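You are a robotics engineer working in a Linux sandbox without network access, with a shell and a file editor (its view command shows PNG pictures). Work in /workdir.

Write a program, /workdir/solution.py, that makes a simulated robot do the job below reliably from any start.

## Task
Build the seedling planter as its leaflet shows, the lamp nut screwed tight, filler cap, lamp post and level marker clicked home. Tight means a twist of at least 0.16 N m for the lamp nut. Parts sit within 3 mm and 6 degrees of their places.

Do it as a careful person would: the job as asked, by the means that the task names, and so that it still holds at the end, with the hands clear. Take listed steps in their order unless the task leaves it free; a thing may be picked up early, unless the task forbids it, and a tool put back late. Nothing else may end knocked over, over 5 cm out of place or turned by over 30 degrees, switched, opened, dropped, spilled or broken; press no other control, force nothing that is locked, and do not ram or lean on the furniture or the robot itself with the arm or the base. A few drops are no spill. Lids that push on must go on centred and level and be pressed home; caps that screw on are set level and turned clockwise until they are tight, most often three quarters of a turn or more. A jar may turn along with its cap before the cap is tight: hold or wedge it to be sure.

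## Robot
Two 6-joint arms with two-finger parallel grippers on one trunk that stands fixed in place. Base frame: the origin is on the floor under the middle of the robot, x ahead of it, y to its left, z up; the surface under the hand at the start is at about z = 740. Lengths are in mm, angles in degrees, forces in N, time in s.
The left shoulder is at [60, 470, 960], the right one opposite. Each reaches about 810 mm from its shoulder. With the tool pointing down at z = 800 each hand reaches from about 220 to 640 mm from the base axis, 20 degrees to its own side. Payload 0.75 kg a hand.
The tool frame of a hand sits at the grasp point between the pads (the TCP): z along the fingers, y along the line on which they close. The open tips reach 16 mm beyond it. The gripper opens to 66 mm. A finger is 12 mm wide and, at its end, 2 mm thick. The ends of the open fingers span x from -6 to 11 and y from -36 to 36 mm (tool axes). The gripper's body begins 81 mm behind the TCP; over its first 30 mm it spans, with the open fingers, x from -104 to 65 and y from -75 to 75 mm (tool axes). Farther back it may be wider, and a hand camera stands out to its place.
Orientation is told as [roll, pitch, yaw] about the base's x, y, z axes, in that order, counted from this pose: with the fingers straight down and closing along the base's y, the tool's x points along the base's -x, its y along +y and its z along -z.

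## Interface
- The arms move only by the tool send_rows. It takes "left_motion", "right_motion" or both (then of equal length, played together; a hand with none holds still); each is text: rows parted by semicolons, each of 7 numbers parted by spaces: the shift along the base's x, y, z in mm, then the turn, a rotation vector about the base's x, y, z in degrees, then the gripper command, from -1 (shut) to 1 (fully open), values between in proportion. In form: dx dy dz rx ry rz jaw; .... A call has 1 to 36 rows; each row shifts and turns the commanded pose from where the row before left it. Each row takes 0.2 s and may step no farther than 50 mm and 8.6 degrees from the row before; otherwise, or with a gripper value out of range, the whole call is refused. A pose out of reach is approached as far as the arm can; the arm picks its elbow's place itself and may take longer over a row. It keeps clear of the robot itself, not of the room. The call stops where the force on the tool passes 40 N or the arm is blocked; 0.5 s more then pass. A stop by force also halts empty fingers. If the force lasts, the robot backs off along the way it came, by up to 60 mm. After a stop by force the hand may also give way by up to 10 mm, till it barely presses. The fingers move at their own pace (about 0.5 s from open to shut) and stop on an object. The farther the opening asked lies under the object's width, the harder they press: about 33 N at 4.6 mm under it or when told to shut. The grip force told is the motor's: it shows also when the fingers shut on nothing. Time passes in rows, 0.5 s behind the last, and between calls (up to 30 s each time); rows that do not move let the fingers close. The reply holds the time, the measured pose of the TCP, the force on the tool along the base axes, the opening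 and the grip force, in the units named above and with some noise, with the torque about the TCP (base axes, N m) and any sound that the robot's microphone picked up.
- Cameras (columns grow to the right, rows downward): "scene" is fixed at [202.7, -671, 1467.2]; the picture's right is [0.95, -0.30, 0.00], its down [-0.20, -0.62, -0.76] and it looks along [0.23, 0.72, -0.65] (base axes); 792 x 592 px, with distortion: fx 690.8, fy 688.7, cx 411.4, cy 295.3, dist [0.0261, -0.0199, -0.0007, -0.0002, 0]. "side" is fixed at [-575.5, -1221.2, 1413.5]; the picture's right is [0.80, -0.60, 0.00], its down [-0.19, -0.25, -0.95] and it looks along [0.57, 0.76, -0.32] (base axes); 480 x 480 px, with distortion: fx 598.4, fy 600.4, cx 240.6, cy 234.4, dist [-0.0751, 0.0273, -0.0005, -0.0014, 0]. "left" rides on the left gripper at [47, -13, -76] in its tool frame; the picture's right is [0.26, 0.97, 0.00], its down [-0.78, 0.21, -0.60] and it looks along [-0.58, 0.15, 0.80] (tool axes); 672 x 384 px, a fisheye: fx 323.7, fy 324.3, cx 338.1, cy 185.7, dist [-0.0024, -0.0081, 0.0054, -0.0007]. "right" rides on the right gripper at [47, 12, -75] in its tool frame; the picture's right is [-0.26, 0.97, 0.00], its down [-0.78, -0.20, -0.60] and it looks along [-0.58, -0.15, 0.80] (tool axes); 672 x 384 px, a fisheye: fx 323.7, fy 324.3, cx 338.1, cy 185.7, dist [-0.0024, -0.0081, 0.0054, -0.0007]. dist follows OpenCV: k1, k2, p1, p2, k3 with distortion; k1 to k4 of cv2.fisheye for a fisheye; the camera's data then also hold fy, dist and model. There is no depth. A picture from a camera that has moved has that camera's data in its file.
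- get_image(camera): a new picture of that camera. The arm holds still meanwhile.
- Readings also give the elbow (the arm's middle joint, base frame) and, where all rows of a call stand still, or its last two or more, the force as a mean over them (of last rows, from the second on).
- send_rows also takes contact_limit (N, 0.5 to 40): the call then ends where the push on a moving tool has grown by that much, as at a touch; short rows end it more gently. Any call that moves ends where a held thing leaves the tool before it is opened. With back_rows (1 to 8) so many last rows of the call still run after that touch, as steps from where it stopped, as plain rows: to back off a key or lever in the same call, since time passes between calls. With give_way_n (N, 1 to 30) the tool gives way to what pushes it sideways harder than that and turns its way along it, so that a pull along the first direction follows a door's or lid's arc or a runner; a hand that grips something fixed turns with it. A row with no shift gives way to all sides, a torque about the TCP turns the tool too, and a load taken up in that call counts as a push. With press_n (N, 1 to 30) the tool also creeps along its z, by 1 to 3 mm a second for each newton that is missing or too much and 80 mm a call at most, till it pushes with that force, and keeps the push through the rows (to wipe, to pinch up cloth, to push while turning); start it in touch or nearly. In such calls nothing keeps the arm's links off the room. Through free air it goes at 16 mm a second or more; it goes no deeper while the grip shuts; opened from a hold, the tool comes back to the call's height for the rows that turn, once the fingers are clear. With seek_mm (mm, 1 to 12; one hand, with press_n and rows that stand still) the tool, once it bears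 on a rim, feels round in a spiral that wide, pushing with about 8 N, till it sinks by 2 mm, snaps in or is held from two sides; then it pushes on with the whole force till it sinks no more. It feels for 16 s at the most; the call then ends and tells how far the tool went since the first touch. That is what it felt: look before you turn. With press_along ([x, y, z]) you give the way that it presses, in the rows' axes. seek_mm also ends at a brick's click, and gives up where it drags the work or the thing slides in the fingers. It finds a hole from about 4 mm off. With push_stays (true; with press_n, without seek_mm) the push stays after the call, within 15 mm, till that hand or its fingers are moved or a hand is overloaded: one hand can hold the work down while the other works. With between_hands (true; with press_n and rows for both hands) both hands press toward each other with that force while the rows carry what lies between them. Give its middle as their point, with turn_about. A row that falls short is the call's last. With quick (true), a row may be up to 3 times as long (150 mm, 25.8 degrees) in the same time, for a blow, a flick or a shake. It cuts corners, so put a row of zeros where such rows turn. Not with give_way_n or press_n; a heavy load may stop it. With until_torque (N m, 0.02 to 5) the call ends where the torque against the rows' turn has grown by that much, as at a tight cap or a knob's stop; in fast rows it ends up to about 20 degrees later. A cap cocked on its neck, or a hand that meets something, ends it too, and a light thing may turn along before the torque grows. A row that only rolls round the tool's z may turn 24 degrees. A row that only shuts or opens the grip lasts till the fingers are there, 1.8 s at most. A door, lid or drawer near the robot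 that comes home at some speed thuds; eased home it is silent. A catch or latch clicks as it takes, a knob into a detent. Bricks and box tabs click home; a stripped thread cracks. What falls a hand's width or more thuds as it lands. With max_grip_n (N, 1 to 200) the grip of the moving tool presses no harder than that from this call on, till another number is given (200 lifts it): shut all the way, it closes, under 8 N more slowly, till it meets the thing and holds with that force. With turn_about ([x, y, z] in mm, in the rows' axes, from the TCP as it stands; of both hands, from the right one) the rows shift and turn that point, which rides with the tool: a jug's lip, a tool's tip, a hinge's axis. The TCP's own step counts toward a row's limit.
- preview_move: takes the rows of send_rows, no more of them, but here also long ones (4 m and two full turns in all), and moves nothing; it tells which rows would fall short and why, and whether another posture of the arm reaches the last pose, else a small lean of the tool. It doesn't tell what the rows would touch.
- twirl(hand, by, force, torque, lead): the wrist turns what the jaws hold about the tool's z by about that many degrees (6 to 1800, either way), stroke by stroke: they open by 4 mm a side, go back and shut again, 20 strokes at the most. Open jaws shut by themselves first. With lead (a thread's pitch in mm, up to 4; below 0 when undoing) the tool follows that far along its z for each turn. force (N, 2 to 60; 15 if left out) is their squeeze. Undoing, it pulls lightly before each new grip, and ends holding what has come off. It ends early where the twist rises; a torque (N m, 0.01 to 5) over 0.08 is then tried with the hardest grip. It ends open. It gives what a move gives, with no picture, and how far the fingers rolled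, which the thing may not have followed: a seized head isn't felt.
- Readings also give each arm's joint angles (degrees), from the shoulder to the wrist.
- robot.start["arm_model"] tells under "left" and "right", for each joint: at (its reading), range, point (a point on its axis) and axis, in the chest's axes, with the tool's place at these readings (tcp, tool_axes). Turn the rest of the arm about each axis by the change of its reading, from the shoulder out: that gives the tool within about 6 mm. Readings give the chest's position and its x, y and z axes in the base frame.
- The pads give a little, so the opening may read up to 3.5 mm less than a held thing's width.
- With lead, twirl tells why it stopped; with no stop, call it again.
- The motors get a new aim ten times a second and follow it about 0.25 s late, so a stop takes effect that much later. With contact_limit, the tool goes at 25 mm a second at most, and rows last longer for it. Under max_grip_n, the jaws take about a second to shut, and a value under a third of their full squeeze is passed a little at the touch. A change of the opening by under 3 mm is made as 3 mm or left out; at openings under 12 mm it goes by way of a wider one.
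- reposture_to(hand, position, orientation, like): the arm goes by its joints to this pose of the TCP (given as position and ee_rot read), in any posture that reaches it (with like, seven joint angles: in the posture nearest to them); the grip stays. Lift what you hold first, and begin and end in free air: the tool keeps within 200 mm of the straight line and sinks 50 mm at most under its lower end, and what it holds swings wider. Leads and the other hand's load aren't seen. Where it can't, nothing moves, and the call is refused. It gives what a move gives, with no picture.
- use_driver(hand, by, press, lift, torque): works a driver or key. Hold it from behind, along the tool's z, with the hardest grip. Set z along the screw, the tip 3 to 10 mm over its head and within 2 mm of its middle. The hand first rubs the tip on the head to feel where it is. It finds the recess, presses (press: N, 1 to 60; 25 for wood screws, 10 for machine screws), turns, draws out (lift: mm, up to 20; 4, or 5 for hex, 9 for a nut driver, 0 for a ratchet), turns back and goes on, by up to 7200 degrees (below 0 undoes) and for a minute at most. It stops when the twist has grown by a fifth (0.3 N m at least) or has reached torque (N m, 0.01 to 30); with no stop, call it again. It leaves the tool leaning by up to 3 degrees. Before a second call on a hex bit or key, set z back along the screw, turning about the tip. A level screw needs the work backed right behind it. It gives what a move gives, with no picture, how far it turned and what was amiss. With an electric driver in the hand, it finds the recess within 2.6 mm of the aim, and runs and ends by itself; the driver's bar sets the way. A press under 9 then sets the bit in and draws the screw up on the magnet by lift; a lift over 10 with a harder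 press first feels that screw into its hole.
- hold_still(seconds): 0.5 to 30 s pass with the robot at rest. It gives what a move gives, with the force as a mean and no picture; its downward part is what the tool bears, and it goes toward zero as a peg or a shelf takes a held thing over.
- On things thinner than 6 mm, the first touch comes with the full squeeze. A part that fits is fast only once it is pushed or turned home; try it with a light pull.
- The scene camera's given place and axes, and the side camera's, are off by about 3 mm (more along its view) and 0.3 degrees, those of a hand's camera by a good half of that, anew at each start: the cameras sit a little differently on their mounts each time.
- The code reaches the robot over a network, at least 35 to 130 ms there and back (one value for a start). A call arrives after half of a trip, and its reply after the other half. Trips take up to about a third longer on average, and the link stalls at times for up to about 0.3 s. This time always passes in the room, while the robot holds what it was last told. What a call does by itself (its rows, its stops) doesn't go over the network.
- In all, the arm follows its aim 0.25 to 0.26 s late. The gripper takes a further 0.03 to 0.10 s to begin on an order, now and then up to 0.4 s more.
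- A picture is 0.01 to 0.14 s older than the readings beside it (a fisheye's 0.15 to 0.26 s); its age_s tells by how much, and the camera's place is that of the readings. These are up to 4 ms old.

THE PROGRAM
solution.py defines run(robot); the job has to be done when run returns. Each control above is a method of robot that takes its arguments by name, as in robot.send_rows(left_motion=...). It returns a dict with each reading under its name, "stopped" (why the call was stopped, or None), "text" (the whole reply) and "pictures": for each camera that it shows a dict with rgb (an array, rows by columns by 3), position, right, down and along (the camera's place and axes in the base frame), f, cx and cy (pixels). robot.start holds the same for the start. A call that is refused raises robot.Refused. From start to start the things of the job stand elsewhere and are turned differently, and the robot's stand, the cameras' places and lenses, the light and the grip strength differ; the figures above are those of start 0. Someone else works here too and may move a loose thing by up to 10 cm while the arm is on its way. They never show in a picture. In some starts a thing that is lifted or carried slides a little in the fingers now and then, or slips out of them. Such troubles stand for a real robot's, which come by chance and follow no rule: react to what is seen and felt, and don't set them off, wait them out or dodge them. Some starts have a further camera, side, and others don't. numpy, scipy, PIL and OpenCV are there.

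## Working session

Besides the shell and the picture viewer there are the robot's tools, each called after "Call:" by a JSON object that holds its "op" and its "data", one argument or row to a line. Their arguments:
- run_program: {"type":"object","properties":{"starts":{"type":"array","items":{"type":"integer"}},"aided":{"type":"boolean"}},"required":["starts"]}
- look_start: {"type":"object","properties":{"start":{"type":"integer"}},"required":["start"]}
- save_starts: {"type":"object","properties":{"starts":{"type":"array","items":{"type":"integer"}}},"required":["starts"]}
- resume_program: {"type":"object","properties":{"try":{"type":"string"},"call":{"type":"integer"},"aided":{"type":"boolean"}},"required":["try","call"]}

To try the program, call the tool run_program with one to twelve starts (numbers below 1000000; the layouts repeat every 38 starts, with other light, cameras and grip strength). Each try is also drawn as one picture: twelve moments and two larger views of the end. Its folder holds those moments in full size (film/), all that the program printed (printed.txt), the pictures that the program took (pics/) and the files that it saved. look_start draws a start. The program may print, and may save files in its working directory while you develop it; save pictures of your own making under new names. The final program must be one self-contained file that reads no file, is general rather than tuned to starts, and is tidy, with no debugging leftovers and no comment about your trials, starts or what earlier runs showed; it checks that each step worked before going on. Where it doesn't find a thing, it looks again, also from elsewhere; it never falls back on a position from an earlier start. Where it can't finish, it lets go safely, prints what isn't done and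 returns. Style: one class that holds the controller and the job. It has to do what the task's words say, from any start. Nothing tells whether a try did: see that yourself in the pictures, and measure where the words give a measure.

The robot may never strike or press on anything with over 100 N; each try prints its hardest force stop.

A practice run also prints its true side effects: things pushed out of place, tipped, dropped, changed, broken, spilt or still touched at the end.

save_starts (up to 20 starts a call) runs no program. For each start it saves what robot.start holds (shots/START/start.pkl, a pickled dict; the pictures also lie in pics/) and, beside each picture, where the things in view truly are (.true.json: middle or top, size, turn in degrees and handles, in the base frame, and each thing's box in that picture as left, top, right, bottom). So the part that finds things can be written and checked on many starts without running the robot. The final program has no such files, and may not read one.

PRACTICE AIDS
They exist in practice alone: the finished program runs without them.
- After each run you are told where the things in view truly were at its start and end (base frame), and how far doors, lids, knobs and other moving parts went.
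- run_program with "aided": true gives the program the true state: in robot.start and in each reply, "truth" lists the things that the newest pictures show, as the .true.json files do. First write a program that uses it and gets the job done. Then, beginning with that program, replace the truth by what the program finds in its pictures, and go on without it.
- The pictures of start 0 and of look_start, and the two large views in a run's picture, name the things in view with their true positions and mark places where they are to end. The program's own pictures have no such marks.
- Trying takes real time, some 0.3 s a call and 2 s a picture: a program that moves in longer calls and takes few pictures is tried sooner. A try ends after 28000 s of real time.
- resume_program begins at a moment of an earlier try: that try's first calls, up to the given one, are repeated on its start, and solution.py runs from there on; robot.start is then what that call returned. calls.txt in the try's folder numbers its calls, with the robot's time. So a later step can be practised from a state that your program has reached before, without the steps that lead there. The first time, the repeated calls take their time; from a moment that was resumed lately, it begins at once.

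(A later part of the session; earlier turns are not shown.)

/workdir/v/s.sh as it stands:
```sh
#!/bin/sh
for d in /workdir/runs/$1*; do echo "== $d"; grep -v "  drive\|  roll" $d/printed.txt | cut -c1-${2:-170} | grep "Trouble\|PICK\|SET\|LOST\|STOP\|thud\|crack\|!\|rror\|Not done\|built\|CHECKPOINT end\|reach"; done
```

```bash
cd /workdir && ls -t v/*.txt v/*.log *.txt *.log 2>/dev/null | head; v/s.sh 033 150 | grep -v "!trough\|!post" | cut -c1-150
```

```text
v/dry.txt
== /workdir/runs/033_start38
#28 PICK float (432.6,191.5,740.2 y-0.0 l0.0) left cost 0.0 tilt 0 [-38.  36.   1.   1.  52. 144.]
#38 SET DOWN float (262.0,200.0,740.0 y-0.0 l0.0)
#43 PICK cap (446.6,130.4,740.0 y0.0 l0.0) left cost 0.1 tilt 10 [-42.  56. -32.   1.  76.   4.]
#51 SET DOWN cap (262.0,280.0,740.0 y0.0 l0.0)
#56 PICK marker (424.0,1.9,740.2 y0.0 l0.0) left cost 0.2 tilt 10 [ -50.   58.  -36.   -7.   60. -135.]
#64 SET DOWN marker (262.0,-80.0,740.0 y0.0 l0.0)
#69 PICK trough (590.6,130.6,740.0 y-79.5 l0.2) left cost 0.2 tilt 10 [-35.  55. -38.  -7.  66.  49.]
#82 PICK pump (374.1,223.1,739.8 y80.5 l0.1) left cost 0.1 tilt 10 [-37.  35.   9.  -5.  54. -22.]
#89 SET DOWN pump (262.0,500.0,740.0 y80.5 l0.0)
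#94 PICK trough (511.4,103.0,739.9 y-75.6 l0.0) left cost 0.0 tilt 0 [-45.  51. -32.   1.  70.  32.]
#106 PICK float (263.2,201.0,740.0 y-0.1 l0.0) left cost 0.1 tilt 10 [-51.  25.  24.  -4.  50. -16.]
#117 SET DOWN float (262.0,360.0,740.0 y-0.1 l0.0)
#122 PICK trough (429.4,69.8,739.9 y-72.3 l0.0) right cost 0.0 tilt 0 [ 46.  56. -39.  -3.  73.  26.]
#138 PICK trough (326.6,159.2,739.8 y-126.3 l0.0) left cost 0.0 tilt 0 [-35.  18.  32.   1.  39.  94.]
#151 PICK trough (386.9,36.9,740.0 y-174.6 l0.1) left cost 0.0 tilt 0 [-68.  37.  -4.   1.  56.  18.]
#163 PICK pump (261.6,500.0,740.0 y80.2 l0.0) left cost 0.3 tilt 10 [ 4. 12. 54.  6. 32. 12.]
#180 PICK float (262.6,359.7,740.1 y0.2 l0.0) left cost 0.1 tilt 0 [-31.   7.  56.   1.  27.  61.]
#197 PICK deck (501.3,392.2,739.8 y0.1 l0.2) left cost 0.3 tilt 0 [-8. 36.  6.  1. 48. -7.]
#220 PICK marker (262.8,-79.7,740.4 y-15.1 l0.0) right cost 0.0 tilt 0 [ 63.  36.   9.  -3.  45. 107.]
#242 PICK cap (264.1,279.9,739.9 y-0.1 l0.0) left cost 0.7 tilt 20 [-35.  26.  33. -14.  48. -22.]
#265 PICK pot (307.5,420.9,740.0 y0.0 l0.1) left cost 0.0 tilt 0 [-13.   9.  51.   1.  29.  33.]
#282 PICK pot (407.0,495.0,739.9 y0.0 l0.1) left cost 0.0 tilt 0 [  3.  20.  32.   1.  38. 110.]
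#301 PICK pot (661.1,534.3,740.0 y-0.0 l0.0) left cost 0.2 tilt 10 [  3.  58. -41.   8.  65. 137.]
#320 PICK pot (688.1,439.6,739.9 y-0.0 l0.1) left cost 0.5 tilt 20 [ -1.  57. -38. -11.  53.  37.]
#337 PICK plug (412.3,601.9,740.3 y-0.0 l0.0) left cost 0.4 tilt 10 [14. 22. 28. 16. 39. 94.]
#354 PICK plug (504.1,575.7,740.2 y0.0 l0.1) left cost 0.0 tilt 0 [ 12.  34.   4.   1.  52. 104.]
#371 PICK plug (574.8,571.7,740.1 y-0.0 l0.1) left cost 0.0 tilt 0 [ 10.  46. -19.   1.  63.  57.]
#391 PICK plug (726.3,505.4,740.3 y-0.0 l0.1) left cost 1.2 tilt 30 [   6.   57.  -36.  -15.   41. -148.]
#409 PICK dome (395.3,-276.6,740.2 y0.0 l0.0) right cost 0.1 tilt 10 [26. 28. 20. 10. 45. 59.]
#432 PICK dome (484.4,-270.0,740.3 y-0.0 l0.0) right cost 0.2 tilt 10 [ 22.  36.   6.  10.  45. 101.]
#450 PICK dome (570.3,-280.1,739.9 y0.0 l0.0) right cost 0.6 tilt 20 [ 18.  40.  -0.  14.  33. 138.]
#471 PICK dome (680.7,-253.1,739.7 y0.0 l0.0) right cost 1.7 tilt 30 [ 16.  57. -32.  20.  40. 135.]
#491 PICK post (688.6,-190.1,739.9 y0.2 l0.2) right cost 2.2 tilt 38 [  31.   50.  -42.  -27.   50. -142.]
Trouble: the post does not go in.
#544 SET DOWN post (228.1,-68.0,747.8 y-44.0 l88.6)
#549 PICK post (224.5,-68.4,747.8 y-43.7 l88.6) right cost 3.8 tilt 51 [  25.   45.    9.   47.   69. -145.]
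Trouble: the post does not go in.
Trouble: no place to set the post down.
Trouble: no place to set the post down.
Trouble: no place to set the post down.
Trouble: no place to set the post down.
Not done: fit the post, fit the head, fit the nut, tighten the nut.
Trouble: no place to set the post down.
Trouble: no place to set the post down.
Trouble: no place to set the post down.
Trouble: no place to set the post down.
Trouble: no place to set the post down.
Trouble: no place to set the post down.
Trouble: no place to set the post down.
Trouble: no place to set the post down.
Trouble: no place to set the post down.
Trouble: no place to set the post down.
Trouble: no place to set the post down.
Trouble: no place to set the post down.
#627 CHECKPOINT end t=1099 real 1705
== /workdir/runs/033_start58
#28 PICK pump (439.0,144.3,739.8 y93.0 l0.1) left cost 0.0 tilt 0 [-41.  44. -11.  -0.  58. 132.]
#35 SET DOWN pump (262.0,160.0,740.0 y93.0 l0.0)
   #36 send_rows STOP stopped in row 8 (left hand): the held thing left the tool; the commanded pose is now the measured one []
Trouble: the pump slipped out.
#36 PICK float (377.6,45.0,740.1 y0.0 l0.0) right cost 0.1 tilt 10 [ 59.  57. -39.  -0.  62. -19.]
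#46 SET DOWN float (262.0,-100.0,740.0 y0.0 l0.0)
#51 PICK cap (458.8,11.0,740.0 y0.0 l0.0) right cost 0.7 tilt 20 [  54.   56.  -29.  -15.   45. -150.]
#61 SET DOWN cap (262.0,-180.0,740.0 y0.0 l0.0)
#66 PICK marker (369.5,-7.9,740.3 y-0.0 l0.0) right cost 0.0 tilt 0 [ 58.  55. -29.  -3.  64. -93.]
#75 SET DOWN marker (322.0,-140.0,740.0 y-0.0 l0.0)
#80 PICK trough (566.8,36.1,740.1 y-90.5 l0.2) right cost 0.2 tilt 10 [  40.   58.  -43.  -10.   68. -139.]
#94 PICK trough (388.5,68.1,740.0 y-159.3 l0.0) left cost 0.2 tilt 10 [-40.  42. -12.  10.  57. -70.]
#107 PICK pump (318.0,150.7,740.0 y135.7 l0.0) left cost 0.7 tilt 10 [-46.  32.  15. -15.  45. -84.]
Trouble: the trough is not seen.
#118 SET DOWN pump (262.0,140.0,740.0 y-179.5 l0.0)
#132 PICK pump (262.3,137.6,739.9 y0.6 l0.1) left cost 0.0 tilt 0 [-59.  29.  19.  -0.  43.  26.]
#140 SET DOWN pump (262.0,180.0,740.0 y0.6 l0.0)
#145 PICK trough (350.0,-1.6,740.1 y-179.2 l0.1) left cost 0.0 tilt 0 [-55.  43. -15.  -0.  64. -59.]
#157 PICK trough (407.2,36.0,739.8 y166.4 l0.0) left cost 0.0 tilt 0 [-62.  33.   4.  -0.  54.  38.]
#169 PICK pump (262.1,178.4,740.0 y0.7 l0.0) left cost 0.7 tilt 10 [ -52.   22.   36.  -15.   27. -133.]
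#188 PICK float (263.2,-100.8,740.0 y-0.4 l0.0) right cost 0.0 tilt 0 [ 63.  30.  13.  -4.  46. -28.]
#206 PICK deck (506.9,291.0,739.8 y6.1 l0.1) left cost 0.4 tilt 10 [-18.  46. -15.  -5.  69. -26.]
#229 PICK marker (322.9,-137.4,740.2 y-0.2 l0.0) right cost 0.0 tilt 0 [  54.   33.   15.   -3.   42. -143.]
#255 PICK cap (262.7,-179.2,739.7 y-135.3 l0.0) right cost 0.7 tilt 20 [48. 32. 20. 15. 53. 34.]
#274 PICK pot (425.2,425.8,739.8 y-0.0 l0.1) left cost 0.0 tilt 0 [ -7.  23.  25.  -0.  43. -71.]
#293 PICK pot (510.0,457.8,739.9 y0.0 l0.1) left cost 0.0 tilt 0 [-3. 35.  3. -0. 53. 24.]
#310 PICK pot (603.7,431.2,739.9 y0.0 l0.1) left cost 0.0 tilt 0 [ -4.  51. -29.  -0.  69. -98.]
#328 PICK pot (690.5,429.3,739.8 y0.0 l0.2) left cost 0.5 tilt 20 [ -3.  57. -38.  -6.  53.  11.]
#346 PICK plug (314.7,357.4,740.0 y0.0 l0.0) left cost 0.0 tilt 0 [-24.  11.  45.  -0.  35. -88.]
#363 PICK plug (533.4,522.6,739.9 y0.0 l0.1) left cost 0.0 tilt 0 [ 5. 38. -3. -0. 57. 76.]
#380 PICK plug (596.9,495.2,740.4 y-0.0 l0.0) left cost 0.1 tilt 0 [  2.  49. -26.  -0.  69. -91.]
#400 PICK plug (713.0,511.9,740.2 y0.0 l0.1) left cost 0.9 tilt 20 [  1.  61. -47.   5.  58. 161.]
#421 PICK dome (460.0,-414.5,740.1 y-0.0 l0.0) right cost 0.0 tilt 0 [  9.  29.  19.  -3.  42. -23.]
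#441 PICK dome (489.1,-349.2,739.6 y0.0 l0.0) right cost 0.1 tilt 10 [ 15.  30.  17.   5.  35. -39.]
#459 PICK dome (612.8,-390.5,740.0 y-0.0 l0.0) right cost 0.5 tilt 20 [  6.  42.  -3.  11.  34. 143.]
#477 PICK dome (757.5,-331.8,739.9 y0.0 l0.0) right cost 5.3 tilt 45 [  4.  68. -47.  42.  41. 110.]
#495 PICK post (692.8,-287.0,740.7 y-0.4 l0.2) right cost 2.1 tilt 38 [  21.   39.  -22.  -24.   38. -148.]
#516 PICK head (495.9,-268.8,740.2 y175.1 l0.2) right cost 0.0 tilt 0 [ 26.  40.  -1.  -4.  50. -60.]
   #525 send_rows STOP stopped in row 5 (right hand): the held thing left the tool; the commanded pose is now the measured one []
Trouble: the head slipped out.
#527 PICK head (495.6,-270.8,740.0 y175.3 l0.0) right cost 0.0 tilt 0 [ 26.  40.  -1.  -4.  50. -60.]
#548 PICK nut (393.0,-217.8,739.9 y0.0 l0.1) right cost 0.0 tilt 0 [39. 32. 16. -4. 41. 82.]
   #564 send_rows STOP stopped in row 9 (right hand): the held thing left the tool; the commanded pose is now the measured one []
Trouble: the nut slipped out.
#566  look r !nut[] d=[0. 0. 0. 0. 0. 0.]
#568  look r !nut[] d=[0. 0. 0. 0. 0. 0.]
#570  look r !nut[] d=[0. 0. 0. 0. 0. 0.]
#572  look r !nut[] d=[0. 0. 0. 0. 0. 0.]
#575  look l !nut[] d=[0. 0. 0. 0. 0. 0.]
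#578  look r !nut[] d=[0. 0. 0. 0. 0. 0.]
#581  look l !nut[] d=[0. 0. 0. 0. 0. 0.]
#584  look r !nut[] d=[0. 0. 0. 0. 0. 0.]
#586  look r !nut[] d=[0. 0. 0. 0. 0. 0.]
#588  look r !nut[] d=[0. 0. 0. 0. 0. 0.]
#590  look r !nut[] d=[0. 0. 0. 0. 0. 0.]
#593  look l !nut[] d=[0. 0. 0. 0. 0. 0.]
#595  look l !nut[] d=[0. 0. 0. 0. 0. 0.]
#598  look r !nut[] d=[0. 0. 0. 0. 0. 0.]
#601  look l !nut[] d=[0. 0. 0. 0. 0. 0.]
#603  look l !nut[] d=[0. 0. 0. 0. 0. 0.]
#605  look l !nut[] d=[0. 0. 0. 0. 0. 0.]
#607  look l !nut[] d=[0. 0. 0. 0. 0. 0.]
    raise Trouble('the %s is not to be found' % thing.name)
planter.Trouble: the nut is not to be found
    if 'not to be found' in str(e): raise RuntimeError(str(e))
RuntimeError: the nut is not to be found
#607 CHECKPOINT end t=1091 real 1512
== /workdir/runs/033_start66
#28 PICK pump (337.8,77.4,739.7 y61.9 l0.0) left cost 0.0 tilt 0 [-55.  40.  -3.   3.  50. -25.]
#36 SET DOWN pump (262.0,160.0,740.0 y61.9 l0.0)
#41 PICK float (411.5,49.4,740.1 y-0.0 l0.1) left cost 0.1 tilt 10 [-49.  44. -14.  -3.  48.  31.]
#50 SET DOWN float (262.0,-100.0,740.0 y-0.0 l0.0)
#55 PICK cap (398.8,109.6,740.0 y-0.0 l0.0) left cost 0.0 tilt 0 [-47.  43.  -6.   3.  51. -30.]
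#66 SET DOWN cap (342.0,180.0,740.0 y-0.0 l0.0)
#71 PICK marker (428.6,-76.4,740.2 y-0.0 l0.0) right cost 0.0 tilt 0 [ 45.  55. -31.   4.  65.  31.]
#83 SET DOWN marker (322.0,-140.0,740.0 y-0.0 l0.0)
#88 PICK trough (543.0,30.2,740.0 y-91.4 l0.2) right cost 0.2 tilt 10 [  39.   56.  -40.   -2.   66. -137.]
#100 PICK trough (385.1,66.1,740.1 y-160.1 l0.0) left cost 0.1 tilt 0 [-38.  42. -12.   3.  58. 124.]
#115 PICK pump (262.8,160.6,740.0 y61.7 l0.1) left cost 0.3 tilt 10 [-55.  30.  19.  -3.  48. -20.]
   #123 send_rows STOP stopped in row 6 (left hand): the held thing left the tool; the commanded pose is now the measured one []
Trouble: the pump slipped out.
#125 PICK pump (309.8,111.3,740.0 y91.2 l0.0) left cost 3.7 tilt 20 [-47.  29.  18. -27.  38.  95.]
#146 PICK float (261.6,-99.7,739.9 y0.2 l0.0) right cost 0.0 tilt 0 [ 60.  31.  10.   5.  48. -30.]
#168 PICK deck (534.9,268.1,740.1 y-6.1 l0.2) left cost 0.3 tilt 0 [-21.  44. -11.   3.  55. -13.]
#188 PICK marker (323.7,-140.5,740.1 y0.0 l0.0) right cost 0.0 tilt 0 [ 50.  35.  10.   4.  44. -69.]
#211 PICK cap (340.3,179.9,740.0 y0.3 l0.1) left cost 0.7 tilt 20 [-39.  39.   5. -11.  60. -30.]
#231 PICK pot (380.2,393.0,740.2 y0.0 l0.0) left cost 0.0 tilt 0 [-14.  16.  38.   3.  33. 122.]
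#254 PICK pot (506.9,387.7,740.2 y0.0 l0.1) left cost 0.0 tilt 0 [-11.  34.   6.   3.  48.  51.]
#273 PICK pot (580.7,388.0,740.0 y-0.0 l0.2) left cost 0.0 tilt 0 [ -9.  46. -18.   3.  60. -22.]
#291 PICK pot (779.1,380.9,740.3 y0.0 l0.1) left cost 3.0 tilt 38 [  -5.   66.  -49.   -8.   33. -162.]
#313 PICK plug (319.9,351.5,740.6 y0.0 l0.1) left cost 0.0 tilt 0 [-25.  11.  46.   3.  31.   7.]
#331 PICK plug (521.4,455.9,740.1 y0.0 l0.1) left cost 0.0 tilt 0 [-2. 34.  3.  3. 50.  0.]
#349 PICK plug (576.4,456.2,740.2 y0.0 l0.1) left cost 0.0 tilt 0 [ -1.  43. -14.   3.  59.   0.]
#368 PICK plug (742.3,465.6,740.3 y-0.0 l0.1) left cost 1.3 tilt 30 [   3.   59.  -39.  -10.   40. -153.]
#386 PICK dome (309.4,-362.8,740.1 y-0.0 l0.0) right cost 0.1 tilt 0 [21. 14. 45.  4. 30. 97.]
#405 PICK dome (472.8,-424.9,740.1 y-0.0 l0.0) right cost 0.2 tilt 10 [   8.   28.   21.   -3.   32. -151.]
#428 PICK dome (631.8,-395.4,739.8 y-0.0 l0.0) right cost 0.7 tilt 20 [  4.  48. -17.  17.  41. 146.]
#450 PICK dome (679.6,-256.5,739.6 y0.0 l0.0) right cost 5.3 tilt 38 [  28.   68.  -53.  -34.   58. -106.]
#467 PICK post (671.8,-309.5,739.5 y88.8 l0.2) right cost 1.9 tilt 38 [  18.   38.  -21.  -16.   37. -148.]
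#490 PICK head (486.9,-294.6,739.3 y166.4 l0.1) right cost 0.2 tilt 10 [ 18.  38.   4.  16.  43. -66.]
#511 PICK nut (414.3,-223.1,739.6 y-0.0 l0.1) right cost 0.5 tilt 0 [ 34.  36.   7.   4.  46. 124.]
   #527 send_rows STOP stopped in row 7 (right hand): the held thing left the tool; the commanded pose is now the measured one []
Trouble: the nut slipped out.
#529  look r !nut[] d=[0. 0. 0. 0. 0. 0.]
#531  look r !nut[] d=[0. 0. 0. 0. 0. 0.]
#533  look r !nut[] d=[0. 0. 0. 0. 0. 0.]
#535  look r !nut[] d=[0. 0. 0. 0. 0. 0.]
#538  look l !nut[] d=[0. 0. 0. 0. 0. 0.]
#541  look r !nut[] d=[0. 0. 0. 0. 0. 0.]
#544  look l !nut[] d=[0. 0. 0. 0. 0. 0.]
#547  look r !nut[] d=[0. 0. 0. 0. 0. 0.]
#549  look r !nut[] d=[0. 0. 0. 0. 0. 0.]
#552  look l !nut[] d=[0. 0. 0. 0. 0. 0.]
#555  look r !nut[] d=[0. 0. 0. 0. 0. 0.]
#557  look r !nut[] d=[0. 0. 0. 0. 0. 0.]
#560  look l !nut[] d=[0. 0. 0. 0. 0. 0.]
#563  look r !nut[] d=[0. 0. 0. 0. 0. 0.]
#566  look l !nut[] d=[0. 0. 0. 0. 0. 0.]
#568  look l !nut[] d=[0. 0. 0. 0. 0. 0.]
#570  look l !nut[] d=[0. 0. 0. 0. 0. 0.]
#572  look l !nut[] d=[0. 0. 0. 0. 0. 0.]
    raise Trouble('the %s is not to be found' % thing.name)
planter.Trouble: the nut is not to be found
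    if 'not to be found' in str(e): raise RuntimeError(str(e))
RuntimeError: the nut is not to be found
#572 CHECKPOINT end t=980 real 1386
== /workdir/runs/033_start68
#28 PICK pump (364.3,108.4,739.9 y87.8 l0.0) left cost 0.0 tilt 0 [-49.  41.  -3.   1.  54. -49.]
#38 SET DOWN pump (262.0,160.0,740.0 y87.8 l0.0)
#43 PICK float (432.6,116.1,740.3 y-0.0 l0.0) left cost 0.0 tilt 0 [-43.  45. -17.   1.  62. -75.]
#51 SET DOWN float (342.0,180.0,740.0 y-0.0 l0.0)
#56 PICK cap (427.5,49.0,739.9 y-0.0 l0.0) left cost 0.2 tilt 10 [ -46.   51.  -22.   -8.   55. -133.]
#64 SET DOWN cap (262.0,-100.0,740.0 y-0.0 l0.0)
#69 PICK marker (390.8,-58.8,740.2 y-0.0 l0.0) right cost 0.0 tilt 0 [ 51.  49. -19.   2.  58. -79.]
#80 SET DOWN marker (322.0,-140.0,740.0 y-0.0 l0.0)
#85 PICK trough (550.2,25.4,739.9 y-90.0 l0.2) right cost 0.2 tilt 10 [ 38.  56. -40.  -4.  65.  45.]
Trouble: the trough is not where it was.
#89 PICK trough (470.5,5.7,740.0 y-91.1 l0.0) right cost 0.0 tilt 0 [ 39.  44. -18.   2.  62.  45.]
#100 PICK trough (384.2,82.5,739.7 y-153.3 l0.1) left cost 0.2 tilt 10 [-39.  38.  -4.  12.  54. -74.]
#113 PICK pump (262.6,159.1,739.9 y86.3 l0.0) left cost 0.7 tilt 10 [-52.  30.  18.  -9.  50. -43.]
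#131 PICK float (342.5,179.5,740.1 y-0.1 l0.1) left cost 0.0 tilt 0 [-46.  29.  15.   1.  47.  42.]
#148 PICK deck (490.5,276.4,739.7 y-7.5 l0.1) left cost 0.4 tilt 10 [-21.  46. -13.  -2.  68. -14.]
#165 PICK marker (322.1,-140.2,740.0 y-0.1 l0.0) right cost 0.0 tilt 0 [51. 33. 14.  2. 41. 56.]
#188 PICK cap (261.7,-99.1,739.7 y-15.3 l0.0) right cost 0.9 tilt 20 [51. 36. 13. 29. 46. 67.]
#208 PICK pot (435.9,450.4,740.1 y0.0 l0.1) left cost 0.0 tilt 0 [-4. 25. 23.  1. 44. 40.]
#226 PICK pot (520.6,396.6,739.8 y0.0 l0.2) left cost 0.0 tilt 0 [ -9.  37.  -1.   1.  55. -70.]
#243 PICK pot (603.4,398.3,739.4 y-0.0 l0.1) left cost 0.0 tilt 0 [ -7.  52. -30.   1.  69. -99.]
Trouble: no way to carry the pot.
Trouble: no way to carry the pot.
Trouble: no way to carry the pot.
Trouble: no way to carry the pot.
Trouble: no way to carry the pot.
Trouble: no way to carry the pot.
Not done: fit the pot, fit the plug, fit the plug, fit the plug, fit the plug, fit the dome, fit the dome, fit the dome, fit the dome, fit the post, f
#264 CHECKPOINT end t=455 real 599
```

```bash
cd /workdir && sed -n 28,40p runs/033_start58/printed.txt | cut -c1-190; echo; sed -n 124,137p runs/033_start66/printed.txt | cut -c1-190; echo; sed -n 619,680p runs/033_start58/printed.txt | cut -c1-190; echo;  sed -n 612,636p runs/033_start66/printed.txt | cut -c1-190; cat v/dry.txt | cut -c1-260
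```

```text
#28 CHECKPOINT fetch_trough  t=50 real 68
#28 PICK pump (439.0,144.3,739.8 y93.0 l0.1) left cost 0.0 tilt 0 [-41.  44. -11.  -0.  58. 132.]
#29    drive l 22 mv [ -3.8  12.    7.2   1.   -3.9 133.1] err [ 0.02  0.    0.32  0.32 -0.5  -0.31] tcp [ 0.7  1.  -1.5] 
#30  look l pump[0.88/0.66/97] d=[ 0.5  0.1  0.1 -0.  -0.   0.2]
#31    drive l 4 mv [ 0.1  2.7  0.8 -0.2 -3.4  0.1] err [ 0.   -0.14 -0.07 -0.25  0.27  0.38] tcp [-0.6 -0.5  1.5] 
#32    drive l 4 mv [-0.   2.2  0.3  0.3 -2.6 -0.4] err [ 0.09  0.36 -0.2  -0.2   0.11  0.17] tcp [-0.1  0.3 -2.3] 
#33  grip 0 gap 33.0 F 25.5
#34    drive l 3 mv [ 0.  -2.4 -0.3 -0.   2.6  0. ] err [ 0.01  0.18 -0.49  0.1   0.1  -0.26] tcp [ 1.9 -1.1  0.6] C F[3.2, -2.5, -7.4] gap 33.0
#35  look l pump[1.00/0.59/79] d=[0.1 0.  1.6 0.9 0.2 0.6]
#35 SET DOWN pump (262.0,160.0,740.0 y93.0 l0.0)
   #36 send_rows STOP stopped in row 8 (left hand): the held thing left the tool; the commanded pose is now the measured one []
Trouble: the pump slipped out.
#36 PICK float (377.6,45.0,740.1 y0.0 l0.0) right cost 0.1 tilt 10 [ 59.  57. -39.  -0.  62. -19.]

#114    drive l 8 mv [-14.  -21.2  24.6   9.8 -15.8   4.1] err [ 0.16  0.03 -0.41 -0.2  -0.09  0.31] tcp [ 1.8 -1.   2.1] 
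#115  look l trough[0.63/0.71/269] d=[ 0.4 -0.  -0.4 -0.   0.  -0.7]
#115 CHECKPOINT fit_in pump t=193 real 231
#115 PICK pump (262.8,160.6,740.0 y61.7 l0.1) left cost 0.3 tilt 10 [-55.  30.  19.  -3.  48. -20.]
#116    drive l 27 mv [   2.4  -13.2   45.8  -14.5  -11.1 -164.1] err [ 0.07 -0.23  0.19  0.13  0.37 -0.04] tcp [-0.5  2.1  1. ] 
#117  look l pump[0.95/0.87/105] d=[-0.3  0.   0.  -0.  -0.  -0.5]
#118    drive l 4 mv [-0.6  3.2  1.4 -0.2 -4.9  0.3] err [-0.06  0.03 -0.   -0.09  0.01  0.16] tcp [-0.6 -0.3 -0.2] 
#119    drive l 4 mv [-0.1  2.1  1.  -0.2 -3.1  0. ] err [ 0.04  0.34 -0.27  0.04  0.28  0.17] tcp [ 0.2  0.3 -1.3] 
#120  grip 0 gap 32.8 F 32.8
#121    drive l 3 mv [ 0.  -3.  -0.2  0.2  3.2 -0.4] err [-0.29  0.29 -0.17  0.2  -0.   -0.29] tcp [-0.9 -1.  -1.4] C F[-1.0, 1.7, -9.4] gap 32.8
#122  look l pump[0.98/0.64/82] d=[-0.4  0.   0.9 -0.8 -0.3  0.4]
   #123 send_rows STOP stopped in row 6 (left hand): the held thing left the tool; the commanded pose is now the measured one []
Trouble: the pump slipped out.
#124    drive l 5 mv [ 2.4  0.9  6.4 -3.8 -3.4 -2.9] err [-0.03  0.4  -0.02  0.07 -0.01 -0.11] tcp [-0.1  0.1 -2.4] 

#516  miss post [-0.2 -0.1  0.2  0.   0.4 -0.1]
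#516 CHECKPOINT fit_in head t=920 real 1269
#516 PICK head (495.9,-268.8,740.2 y175.1 l0.2) right cost 0.0 tilt 0 [ 26.  40.  -1.  -4.  50. -60.]
#517    drive r 23 mv [-42.6  13.9   1.1  39.2  -6.6  36.3] err [-0.   -0.07  0.34 -0.01 -0.07  0.31] tcp [-1.5 -0.8 -0.9] 
#518  look r head[1.00/0.81/145] d=[ 0.   0.5  0.   0.   0.  -0.1]
#519    drive r 4 mv [-0.1  3.2  0.4  0.  -3.6 -0.3] err [ 0.08  0.17  0.04  0.02 -0.01  0.26] tcp [-1.   0.3 -1.6] 
#520    drive r 4 mv [-0.1  2.   0.1 -0.  -2.4 -0.2] err [-0.06 -0.11  0.17 -0.01 -0.38 -0.15] tcp [ 0.7 -0.2  0.2] 
#521    drive r 1 mv [ 0.1  0.5 -0.2  0.   0.   0.1] err [ 0.13 -0.19  0.07 -0.04 -0.41  0.08] tcp [1.  1.7 1.3] 
#522    drive r 1 mv [-0.1  0.2 -0.1  0.   0.4 -0.1] err [-0.11 -0.07  0.02  0.27 -0.28 -0.45] tcp [1.  0.4 0.5] 
#523    drive r 1 mv [ 0.1  0.1 -0.  -0.3  0.3  0.5] err [ 0.04  0.18 -0.22 -0.1   0.22 -0.09] tcp [ 0.1  0.1 -0.6] 
#524  grip 0 gap 27.3 F 25.2
   #525 send_rows STOP stopped in row 5 (right hand): the held thing left the tool; the commanded pose is now the measured one []
Trouble: the head slipped out.
#526    drive r 8 mv [ -6.7 -14.7  -2.2   0.5  16.6  -1.7] err [-0.04  0.38  0.52  0.14 -0.1  -0.28] tcp [-2.6 -0.8 -5.7] 
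#527  look r head[0.98/0.86/178] d=[-0.1  2.   0.   0.   0.   0.2] +head(496,-271)[0.98/0.86/178]
#527 PICK head (495.6,-270.8,740.0 y175.3 l0.0) right cost 0.0 tilt 0 [ 26.  40.  -1.  -4.  50. -60.]
#528    drive r 7 mv [  6.4  10.8   1.7  -0.3 -13.4   1.4] err [ 0.01  0.01 -0.25 -0.24 -0.04  0.55] tcp [1.8 0.2 1.1] 
#529  look r head[0.99/0.79/144] d=[ 0.2 -0.1  0.   0.   0.  -0.1]
#530    drive r 4 mv [ 0.   3.   1.   0.2 -3.7 -0.4] err [ 0.01 -0.14  0.17  0.06 -0.08 -0.07] tcp [-0.5  0.1  0.4] 
#531    drive r 4 mv [-0.   2.4  0.  -0.1 -2.3  0.1] err [-0.01 -0.19  0.17  0.11 -0.21 -0.1 ] tcp [0.1 0.3 0.8] 
#532    drive r 1 mv [ 0.   0.5 -0.2 -0.1 -0.2  0.1] err [ 0.04  0.08  0.   -0.    0.18 -0.07] tcp [-1.  -0.1 -0.7] 
#533    drive r 1 mv [-0.  -0.1 -0.   0.  -0.2  0.1] err [ 0.03  0.03 -0.01 -0.08 -0.04  0.37] tcp [ 0.1  0.1 -0.2] 
#534  grip 0 gap 27.3 F 25.1
#535    drive r 3 mv [ 0.  -2.6 -0.2  0.   2.8 -0. ] err [-0.01  0.39 -0.35 -0.07  0.28 -0.  ] tcp [ 0.2 -0.2 -1.7] C F[-0.8, 0.2, -8.0] gap 27.3
#536  look r head[0.96/0.69/85] d=[-0.  -0.2  0.1  0.3  0.2  0.1]
#537    drive r 16 mv [ 26.9  -1.6 -37.2   0.1  38.4  23.1] err [-0.01  0.64 -0.49 -0.26  0.43  0.13] tcp [ 1.  -0.3 -3.3] 
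#538  look r head[] d=[ 0.2  0.   0.1  0.1  0.  -0. ] post[0.98/0.78/58] d=[-0.4  0.3 -0.1 -0.1  0.   0.1]
#539    drive r 4 mv [-3.8 -1.8  5.   8.4 -4.5 -4.3] err [ 0.02  0.16 -0.58 -0.15  0.2   0.23] tcp [1.1 0.9 1.5] 
#540    drive r 1 mv [-0.  -0.2  0.6  0.2 -0.2 -0.2] err [-0.09 -0.16  0.41  0.16 -0.17 -0.35] tcp [-0.4 -0.8 -0.7] 
#541    drive r 1 mv [ 0.1  0.2 -0.4 -0.2  0.2  0.3] err [-0.05 -0.01 -0.22 -0.05  0.39 -0.16] tcp [ 0.1 -0.8  1.2] 
#542    drive r 1 mv [ 0.1  0.   0.2  0.1 -0.4  0.2] err [-0.03  0.11 -0.12  0.02  0.09 -0.16] tcp [ 0.2 -0.  -0.4] 
#543    drive r 12 mv [ 3.7  1.3  0.  -8.  -0.3  4.1] err [-0.02 -0.28  0.02  0.13 -0.42  0.27] tcp [0.7 1.3 2.5] C F[-0.1, -1.7, 0.7] gap 27.3
#544  look r head[] d=[ 0.1  0.1  0.1  0.  -0.   0. ] post[0.91/0.78/55] d=[-0.1 -0.  -0.3 -0.  -0.  -0.1]
#544  miss head [ 0.2 -0.9 13.7 -0.1 -0.2 -0.2]
#545    drive r 4 mv [-0.   0.4  2.7 -0.1 -2.6 -0.2] err [ 0.03 -0.22 -0.06  0.06 -0.28  0.12] tcp [0.4 1.3 2.3] C F[10.7, 14.6, 13.7] gap 27.3
#545  miss head [ 0.2 -0.9 -1.5 -0.1 -0.  -0.1]
#546  grip 37 gap 37.4 F 0.0
#547    drive r 5 mv [ 0.  -0.2 -8.2  0.   8.4 -0. ] err [ 0.22  0.43 -0.48 -0.11  0.23 -0.01] tcp [-0.8  1.8 -1.4] C F[-13.3, -18.1, -6.6] gap 37.4
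#548  look r head[1.00/0.90/75] d=[ 0.1 -0.1  0.   2.6 -0.6 -0.3] post[0.97/0.00/29] d=[ 0.1  0.1 -0.   0.1 -0.   0. ]
#548  miss head [ 0.2 -0.   0.   2.5 -0.5 -0.3]
#548 CHECKPOINT fit_in nut t=971 real 1347
#548 PICK nut (393.0,-217.8,739.9 y0.0 l0.1) right cost 0.0 tilt 0 [39. 32. 16. -4. 41. 82.]
#549    drive r 26 mv [-14.5 -11.7  55.7   0.2 -44.1 119.7] err [-0.02  0.38  0.06 -0.13 -0.02  0.72] tcp [-0.8 -1.2 -3. ] 
#550  look r nut[0.78/0.67/58] d=[-0.6  0.1 -0.  -0.  -0.  -0. ]
#551    drive r 4 mv [ 0.1  3.2  0.7  0.1 -4.3 -0.6] err [ 0.12  0.02 -0.21 -0.14  0.24  0.01] tcp [0.2 0.8 0.6] 
#552    drive r 4 mv [-0.1  2.6  0.4  0.1 -3.  -0. ] err [ 0.15  0.09 -0.08 -0.2   0.05 -0.08] tcp [-0.3  0.6 -0.4] 
#553    drive r 1 mv [-0.2  0.3  0.1  0.2 -0.5  0.1] err [-0.01 -0.06  0.03  0.09  0.03 -0.26] tcp [-0.1  0.   0.3] 
#554  grip 0 gap 28.8 F 25.0
#555    drive r 3 mv [ 0.  -3.  -0.2  0.   3.2 -0. ] err [ 0.04 -0.25  0.17  0.01 -0.43  0.29] tcp [0.6 0.9 1.2] C F[0.5, 0.7, -8.7] gap 28.8
#556  look r nut[0.94/0.74/35] d=[ 0.4 -0.8  0.2  0.6  1.1 -0. ]
#557    drive r 14 mv [ 14.6   7.  -56.6  -1.5  49.8  14.3] err [ 0.04 -0.43  0.01  0.01  0.07  0.14] tcp [-0.6 -0.2  3.9] 
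#558  look r nut[] d=[ 0.1 -0.6  0.  -0.1 -0.  -0. ] !post[] d=[ 0.5 -0.8 -0.1  0.  -0.  -0. ] head[1.00/0.69/99] d=[ 0.4 -0.9 -0.1 -0.1 -0.1  0.1]
#559    drive r 4 mv [ 0.1  0.4  2.6  0.1 -2.6  0. ] err [ 0.12 -0.14  0.44 -0.33 -0.36  0.33] tcp [-0.1 -0.2 -0.9] 
#560    drive r 4 mv [-0.1  0.4  1.5  0.4 -1.4 -0.3] err [-0.04 -0.21  0.21 -0.36 -0.36  0.  ] tcp [ 1.6 -0.5  1. ] C F[5.8, 6.6, 10.7] gap 28.8
#561  look r nut[] d=[-0.1  0.2  0.1 -0.   0.   0. ] !post[0.30/0.00/10] d=[ 0.1  0.1 -0.  -0.  -0.  -0. ] head[0.82/0.57/55] d=[ 0.   0.2  0.  -0.   0.   0. ]
#561  miss nut [ 1.2 -0.5 -0.4 -0.3 -0.1 -0. ]
#562    drive r 4 mv [ 0.   0.1  0.5  0.4 -0.3  0. ] err [-0.01 -0.17 -0.33 -0.38 -0.02  0.09] tcp [1.9 0.1 3.4] C F[10.3, 14.3, 16.2] gap 28.8
#562  miss nut [ 1.6 -0.2 -0.5 -0.2 -0.3 -0.1]
   #564 send_rows STOP stopped in row 9 (right hand): the held thing left the tool; the commanded pose is now the measured one []
Trouble: the nut slipped out.
#565    drive r 8 mv [ -6.4  -2.4  15.8   2.7 -12.9  -4. ] err [ 0.2   0.05  0.21  0.28 -0.27 -0.07] tcp [-2.   1.9 -1.5] 
#566  look r !nut[] d=[0. 0. 0. 0. 0. 0.]

#510    drive r 5 mv [-0.6 -2.  -5.  -0.1  7.   0.3] err [ 0.05  0.77 -0.18  0.05 -0.08  0.18] tcp [ 0.4  1.3 -6.2] C F[1.2, 2.2, -5.9] gap 37.4
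#511  look r head[0.87/0.90/79] d=[ 0.2  0.   0.2  2.4 -0.   0.2] post[0.76/-0.01/54] d=[ 0.2  0.4 -0.   0.  -0.  -0.1]
#511  miss head [ 0.1 -0.2  0.2  2.4 -0.   0.3]
#511 CHECKPOINT fit_in nut t=846 real 1210
#511 PICK nut (414.3,-223.1,739.6 y-0.0 l0.1) right cost 0.5 tilt 0 [ 34.  36.   7.   4.  46. 124.]
#512    drive r 32 mv [-12.8  -4.   41.1  -6.7 -30.2 166.9] err [ 0.09  0.04  0.18 -0.   -0.47  0.22] tcp [-0.1  0.7 -1. ] 
#513  look r nut[0.79/0.63/58] d=[-0.6  0.4  0.  -0.  -0.   0. ]
#514    drive r 4 mv [-0.   3.2  0.6 -0.1 -3.5 -0.2] err [-0.03 -0.21  0.06 -0.18 -0.07 -0.15] tcp [ 0.8 -0.3  1.4] 
#515    drive r 4 mv [ 0.   2.6  0.1  0.2 -2.5  0.2] err [-0.03  0.04  0.19  0.17  0.05  0.26] tcp [-1.4 -0.7 -1. ] 
#516    drive r 1 mv [ 0.   0.3 -0.2 -0.2 -0.4 -0.3] err [ 0.07 -0.17  0.21 -0.14 -0.44  0.05] tcp [0.4 0.4 0.5] 
#517  grip 0 gap 28.1 F 32.6
#518    drive r 3 mv [ 0.  -2.8 -0.1 -0.   2.9  0. ] err [-0.04  0.44 -0.17  0.13  0.09 -0.48] tcp [-0.4 -0.2 -2.7] C F[-1.2, -1.1, -9.2] gap 28.1
#519  look r nut[0.97/0.77/33] d=[-0.2 -0.7 -0.1  1.3  0.2 -0. ]
#520    drive r 14 mv [ 15.8  11.2 -64.5  -1.3  53.7  16.6] err [ 0.03 -0.76  0.18  0.15 -0.15  0.13] tcp [-0.9  0.2  6.4] 
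#521  look r nut[1.00/0.81/32] d=[-0.6 -0.4 -0.   0.8  0.3  0. ] !post[] d=[-0.5 -0.1 -0.   0.   0.   0. ] head[0.93/0.74/73] d=[-0.5 -0.1  0.   0.   0.   0.1]
#522    drive r 4 mv [ 0.2  0.8  2.3 -0.8 -1.9 -0. ] err [-0.05  0.21 -0.4   0.13  0.17  0.02] tcp [0.4 0.4 0. ] 
#523    drive r 4 mv [ 0.  -0.5  3.4 -0.1 -2.4  0. ] err [-0.   -0.34  0.33  0.13 -0.35 -0.13] tcp [-0.2  0.4  1.6] C F[17.0, 19.6, 9.2] gap 27.4
#524  look r nut[] d=[ 0.2  0.4 -0.  -0.7 -0.3 -0. ] !post[] d=[ 0.1 -0.1  0.   0.  -0.   0. ] head[0.87/0.57/52] d=[ 0.1 -0.2  0.   0.   0.   0. ]
#524  miss nut [ 0.   0.3 -0.1 -0.8 -0.1  0.1]
#525    drive r 4 mv [-0.3 -0.5  1.8  0.5 -1.2 -0.1] err [ 0.09 -0.4  -0.01 -0.17 -0.14 -0.13] tcp [0.1 0.5 3.9] C F[16.9, 20.3, 9.6] gap 27.4
#525  miss nut [ 0.1  0.2 -0.1 -0.1 -0.2  0.2]
   #527 send_rows STOP stopped in row 7 (right hand): the held thing left the tool; the commanded pose is now the measured one []
Trouble: the nut slipped out.
#528    drive r 8 mv [  1.3 -12.7  33.    0.5 -21.1 -14.1] err [-0.23 -0.06 -0.03  0.14 -0.02  0.65] tcp [ 1.4 -0.7  0.7] 
#529  look r !nut[] d=[0. 0. 0. 0. 0. 0.]
0 t=61 pics=6 cpu=6 floL0/0 capL0/0 marL0/10 
   FAIL Trouble('no way to tow the trough')
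1 t=658 pics=90 cpu=20 floL0/0 capR0/10 marR0/0 troR0/10 troL0/10 pumL0/10 floL0/0 decL0/0 marR0/0 capR1/20 potL0/0 potL0/0 potL0/0 potL4/45 pluL0/0 pluL0/0 pluL0/0 pluL1/20 domR0/0 domR0/10 domR1/20 domR7/52 posR1/30 heaR0/10 nutR0/0
2 t=653 pics=92 cpu=20 pumR0/0 floL0/0 capR0/10 marR0/0 troR0/10 troL0/10 pumR0/10 floL0/0 decL0/0 marR0/0 capR1/20 potL0/0 potL0/0 potL0/0 potL0/10 pluL0/0 pluL0/0 pluL0/0 pluL1/30 domR0/0 domR0/10 domR1/20 domR2/30 posR1/30 heaR0/10 nutR0/0
3 t=347 pics=44 cpu=12 pumL0/0 floL0/0 capR0/10 marR0/0 troR0/10 troL0/10 pumL0/10 floL0/0 decL0/10 marR0/0 capR1/20 potL0/0 potL0/0 potL0/0 
   FAIL Trouble('no way to carry the pot')
4 t=668 pics=92 cpu=22 pumL0/0 floL0/0 capL0/0 marR0/0 troR1/20 troL0/10 pumL0/10 floL0/0 decL0/0 marR0/0 capL1/20 potL0/0 potL0/0 potL0/0 potL0/10 pluL0/0 pluL0/0 pluL0/0 pluL2/38 domR0/0 domR0/10 domR1/20 domR2/30 posR1/30 heaR0/10 nutR0/0
5 t=649 pics=92 cpu=22 pumL0/0 floL0/0 capR0/10 marR0/0 troR0/10 troL0/10 pumL0/10 floL0/0 decL0/0 marR0/0 capR1/20 potL0/0 potL0/0 potL0/0 potL1/20 pluL0/0 pluL0/0 pluL0/0 pluL1/30 domR0/0 domR0/10 domR1/20 domR2/30 posR1/30 heaR0/10 nutR0/0
6 t=554 pics=76 cpu=18 pumL0/0 floL0/0 capR0/10 marR0/0 troR1/10 troL0/10 pumL0/10 floL0/0 decL0/0 marR0/0 capR1/20 potL0/0 potL0/0 potL0/0 potL0/10 pluL0/0 pluL0/0 pluL1/20 pluL2/30 domR0/0 domR0/10 domR0/20 
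   FAIL Trouble('no way to carry the dome')
7 t=647 pics=92 cpu=21 pumL0/0 floL0/0 capR0/10 marR0/0 troR0/10 troL0/10 pumL0/10 floL0/0 decL0/10 marR0/0 capR1/20 potL0/0 potL0/0 potL0/0 potL1/20 pluL0/0 pluL0/0 pluL0/0 pluL3/38 domR0/0 domR0/10 domR1/20 domR3/38 posR1/30 heaR0/10 nutR0/0
8 t=645 pics=92 cpu=21 pumL0/0 floL0/0 capR0/10 marR0/0 troR0/10 troL0/10 pumL0/10 floL0/0 decL0/0 marR0/0 capR1/20 potL0/0 potL0/0 potL0/0 potL0/10 pluL0/0 pluL0/0 pluL0/0 pluL4/45 domR0/0 domR0/10 domR1/20 domR3/38 posR1/30 heaR0/10 nutR0/0
9 t=641 pics=84 cpu=21 pumL0/0 floR0/10 capL0/0 marR0/0 troR1/10 troL0/10 pumL0/10 floR0/0 decL0/0 marR0/0 capL1/20 potL0/0 potL0/0 potL0/0 potL1/30 pluL0/0 pluL0/0 pluL0/0 pluL5/52 domR0/0 domR0/10 domR0/20 domR4/45 posR1/30 
   FAIL Trouble('no way to carry the head')
10 t=643 pics=90 cpu=21 floL0/0 capL0/0 marL0/10 troR1/20 troL0/10 pumL0/10 floL0/0 decL0/0 marR0/0 capL1/20 potL0/0 potL0/0 potL0/0 potL4/38 pluL0/0 pluL0/0 pluL0/0 pluL2/38 domR0/0 domR0/10 domR1/20 domR2/30 posR1/30 heaR0/10 nutR0/0
11 t=531 pics=76 cpu=17 pumL0/0 floL0/0 capR0/10 marL0/0 troR1/20 troL0/10 pumL0/10 floL0/0 decL0/0 marL0/0 capR1/20 potL0/0 potL0/0 potL0/0 potL0/10 pluL0/0 pluL0/0 pluL0/0 pluL0/10 domR0/0 domR0/10 domR1/20 
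   FAIL Trouble('no way to carry the dome')
12 t=672 pics=92 cpu=23 pumL0/0 floL0/0 capL1/20 marR0/0 troR0/10 troL0/10 pumL0/10 floL0/0 decL0/10 marR0/0 capR1/20 potL0/0 potL0/0 potL0/0 potL4/45 pluL0/0 pluL0/0 pluL0/0 pluL2/38 domR0/0 domR0/10 domR1/20 domR3/38 posR1/30 heaR0/10 nutR0/0
13 t=669 pics=92 cpu=22 pumL0/0 floL0/0 capR0/10 marR0/0 troR0/10 troL0/10 pumL0/10 floL0/0 decL0/0 marR0/0 capR1/20 potL0/0 potL0/0 potL0/0 potL6/52 pluL0/0 pluL0/0 pluL0/0 pluL0/10 domR0/0 domR0/10 domR0/20 domR2/30 posR1/30 heaR0/10 nutR0/0
14 t=330 pics=44 cpu=12 pumL0/0 floL0/0 capL1/20 marR0/0 troR0/10 troL0/10 pumL0/10 floL0/0 decL0/0 marR0/0 capR1/20 potL0/0 potL0/0 potL0/0 
   FAIL Trouble('no way to carry the pot')
15 t=537 pics=76 cpu=17 pumL0/0 floL0/0 capL0/10 marR0/0 troR1/10 troL0/10 pumL0/10 floL0/0 decL0/0 marR0/0 capL1/20 potL0/0 potL0/0 potL0/10 potL1/20 pluL0/0 pluL0/0 pluL0/0 pluL3/38 domR0/0 domR0/10 domR0/20 
   FAIL Trouble('no way to carry the dome')
16 t=594 pics=82 cpu=17 floL0/0 capR0/0 marR0/0 troR1/20 troL0/10 pumL0/10 floL0/0 decL0/0 marR0/0 capR1/20 potL0/0 potL0/0 potL0/0 potL2/30 pluL0/0 pluL0/0 pluL0/0 pluL1/20 domR0/0 domR0/10 domR1/20 domR2/30 posR1/30 
   FAIL Trouble('no way to carry the head')
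17 t=421 pics=60 cpu=14 pumL0/0 floL0/0 capL1/20 marR0/0 troR0/10 troL0/10 pumL0/10 floL0/0 decL0/10 marR0/0 capR1/20 potL0/0 potL0/0 potL0/0 potL1/20 pluL0/0 pluL0/0 pluL0/0 
   FAIL Trouble('no way to carry the plug')
18 t=534 pics=76 cpu=17 pumL0/0 floL0/0 capL1/20 marR0/0 troR1/10 troL0/10 pumL0/10 floL0/0 decL0/0 marR0/0 capR1/20 potL0/0 potL0/0 potL0/0 potL1/20 pluL0/0 pluL0/0 pluL0/0 pluL1/30 domR0/0 domR0/10 domR0/20 
   FAIL Trouble('no way to carry the dome')
19 t=647 pics=92 cpu=20 pumL0/0 floL0/0 capR0/10 marR0/0 troR0/10 troL0/10 pumL0/10 floL0/0 decL0/0 marR0/0 capR1/20 potL0/0 potL0/0 potL0/0 potL1/20 pluL0/0 pluL0/0 pluL0/0 pluL2/38 domR0/0 domR0/10 domR1/20 domR2/38 posR1/30 heaR0/10 nutR0/0
20 t=550 pics=76 cpu=17 pumL0/0 floR0/10 capR0/10 marL0/0 troR0/10 troL0/10 pumL0/10 floR0/0 decL0/0 marL0/0 capR1/20 potL0/0 potL0/0 potL0/0 potL1/20 pluL0/0 pluL0/0 pluL0/0 pluL1/20 domR0/0 domR0/10 domR1/20 
   FAIL Trouble('no way to carry the dome')
21 t=659 pics=92 cpu=22 pumL0/0 floL0/0 capR0/0 marR0/0 troR0/10 troL0/10 pumL0/10 floL0/0 decL0/10 marR0/0 capR1/20 potL0/0 potL0/0 potL0/0 potL1/30 pluL0/0 pluL0/0 pluL0/0 pluL1/20 domR0/0 domR0/10 domR1/20 domR2/30 posR1/30 heaR0/10 nutR0/0
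22 t=653 pics=92 cpu=21 pumL0/0 floL0/0 capR0/0 marR0/0 troR1/10 troL0/10 pumL0/10 floL0/0 decL0/0 marR0/0 capR1/20 potL0/0 potL0/0 potL0/0 potL4/45 pluL0/0 pluL0/0 pluL0/0 pluL1/20 domR0/0 domR0/10 domR1/20 domR3/38 posR1/30 heaR0/10 nutR0/0
23 t=509 pics=74 cpu=14 floL0/0 capL1/20 marR0/0 troR1/20 troL0/10 pumL0/10 floL0/0 decL2/0 marR0/0 capR1/20 potL0/0 potL0/0 potL0/0 potL1/20 pluL0/0 pluL0/0 pluL0/0 pluL6/52 domR0/0 domR0/10 domR0/20 
   FAIL Trouble('no way to carry the dome')
24 t=426 pics=60 cpu=14 pumL0/0 floL0/0 capL1/20 marR0/10 troR1/20 troL0/10 pumL0/10 floL0/0 decL1/0 marR0/0 capR1/20 potL0/0 potL0/0 potL0/0 potL1/10 pluL0/0 pluL0/0 pluL0/0 
   FAIL Trouble('no way to carry the plug')
25 t=631 pics=90 cpu=18 pumL0/0 floL0/0 capR0/10 troR0/10 troL0/10 pumL0/10 floL0/0 decL0/0 marR0/0 capR1/20 potL0/0 potL0/0 potL0/0 potL0/10 pluL0/0 pluL0/0 pluL0/0 pluL0/10 domR0/0 domR0/10 domR1/20 domR2/30 posR1/30 heaR0/10 nutR0/0
26 t=539 pics=76 cpu=16 pumL0/0 floL0/0 capR0/10 marR0/0 troR0/10 troL0/10 pumL0/10 floL0/0 decL0/0 marR0/0 capR1/20 potL0/0 potL0/0 potL0/0 potL1/30 pluL0/0 pluL0/0 pluL0/0 pluL1/20 domR0/0 domR0/10 domR1/20 
   FAIL Trouble('no way to carry the dome')
27 t=548 pics=76 cpu=18 pumL0/0 floL0/0 capR0/10 marL0/0 troR1/10 troL0/10 pumL0/10 floL0/0 decL0/10 marL0/0 capR1/20 potL0/0 potL0/0 potL0/0 potL4/45 pluL0/0 pluL0/0 pluL0/0 pluL3/38 domR0/0 domR0/10 domR1/20 
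   FAIL Trouble('no way to carry the dome')
28 t=557 pics=76 cpu=17 pumL0/0 floL0/0 capL0/10 marR0/0 troR0/10 troL0/10 pumL0/10 floL0/0 decL0/10 marR0/0 capL1/20 potL0/0 potL0/0 potL0/0 potL4/45 pluL0/0 pluL0/0 pluL0/0 pluL1/30 domR0/0 domR0/10 domR0/20 
   FAIL Trouble('no way to carry the dome')
29 t=529 pics=76 cpu=18 pumL0/0 floL0/0 capR0/10 marR0/0 troR1/20 troL0/10 pumL0/10 floL0/0 decL0/0 marR0/0 capR1/20 potL0/0 potL0/0 potL0/0 potL2/38 pluL0/0 pluL0/0 pluL0/0 pluL0/10 domR0/0 domR0/10 domR0/20 
   FAIL Trouble('no way to carry the dome')
30 t=323 pics=44 cpu=12 pumL0/0 floL0/0 capL1/20 marR0/0 troR0/10 troL0/10 pumL0/10 floL0/0 decL0/0 marR0/0 capR1/20 potL0/0 potL0/0 potL0/0 
   FAIL Trouble('no way to carry the pot')
31 t=427 pics=60 cpu=15 pumL0/0 floL0/0 capR0/10 marR0/0 troR0/10 troL0/10 pumL0/10 floL0/0 decL0/0 marR0/0 capR1/20 potL0/0 potL0/0 potL0/0 potL4/45 pluL0/0 pluL0/0 pluL0/0 
   FAIL Trouble('no way to carry the plug')
32 t=658 pics=92 cpu=22 pumL0/0 floL0/0 capR0/10 marR0/0 troR0/10 troL0/10 pumL0/10 floL0/0 decL0/0 marR0/0 capR1/20 potL0/0 potL0/0 potL0/0 potL2/30 pluL0/0 pluL0/0 pluL0/0 pluL2/30 domR0/0 domR0/10 domR1/20 domR2/30 posR1/30 heaR0/10 nutR0/0
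33 t=540 pics=76 cpu=19 pumL0/0 floL0/0 capR0/10 marR0/0 troR1/10 troL0/10 pumL0/10 floL0/0 decL0/10 marR0/0 capR1/20 potL0/0 potL0/0 potL0/0 potL1/30 pluL0/0 pluL0/0 pluL0/0 pluL1/30 domR0/0 domR0/10 domR1/20 
   FAIL Trouble('no way to carry the dome')
34 t=527 pics=76 cpu=18 pumL0/0 floL0/0 capR0/10 marR0/0 troR1/10 troL0/10 pumL0/10 floL0/0 decL0/10 marR0/0 capR1/20 potL0/0 potL0/0 potL0/0 potL1/20 pluL0/0 pluL0/0 pluL0/0 pluL0/10 domR0/0 domR0/10 domR1/20 
   FAIL Trouble('no way to carry the dome')
35 t=557 pics=76 cpu=18 pumL0/0 floR0/10 capL0/0 marR0/0 troR1/20 troL0/10 pumL0/10 floR0/0 decL0/0 marR0/0 capL1/20 potL0/0 potL0/0 potL0/0 potL0/10 pluL0/0 pluL0/0 pluL0/0 pluL2/38 domR0/0 domR0/10 domR1/20 
   FAIL Trouble('no way to carry the dome')
36 t=652 pics=92 cpu=22 pumL0/0 floL0/0 capR0/10 marR0/0 troR1/10 troL0/10 pumL0/10 floL0/0 decL0/0 marR0/0 capR1/20 potL0/0 potL0/0 potL0/0 potL0/10 pluL0/0 pluL0/0 pluL0/0 pluL1/20 domR0/0 domR0/10 domR1/20 domR2/30 posR1/30 heaR0/10 nutR0/0
37 t=631 pics=90 cpu=20 pumL0/0 floL0/0 capL1/20 troR0/10 troL0/10 pumL0/10 floL0/0 decL0/10 marR0/0 capR1/20 potL0/0 potL0/0 potL0/0 potL2/38 pluL0/0 pluL0/0 pluL0/0 pluL1/30 domR0/0 domR0/10 domR1/20 domR2/30 posR1/30 heaR0/10 nutR0/0
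```

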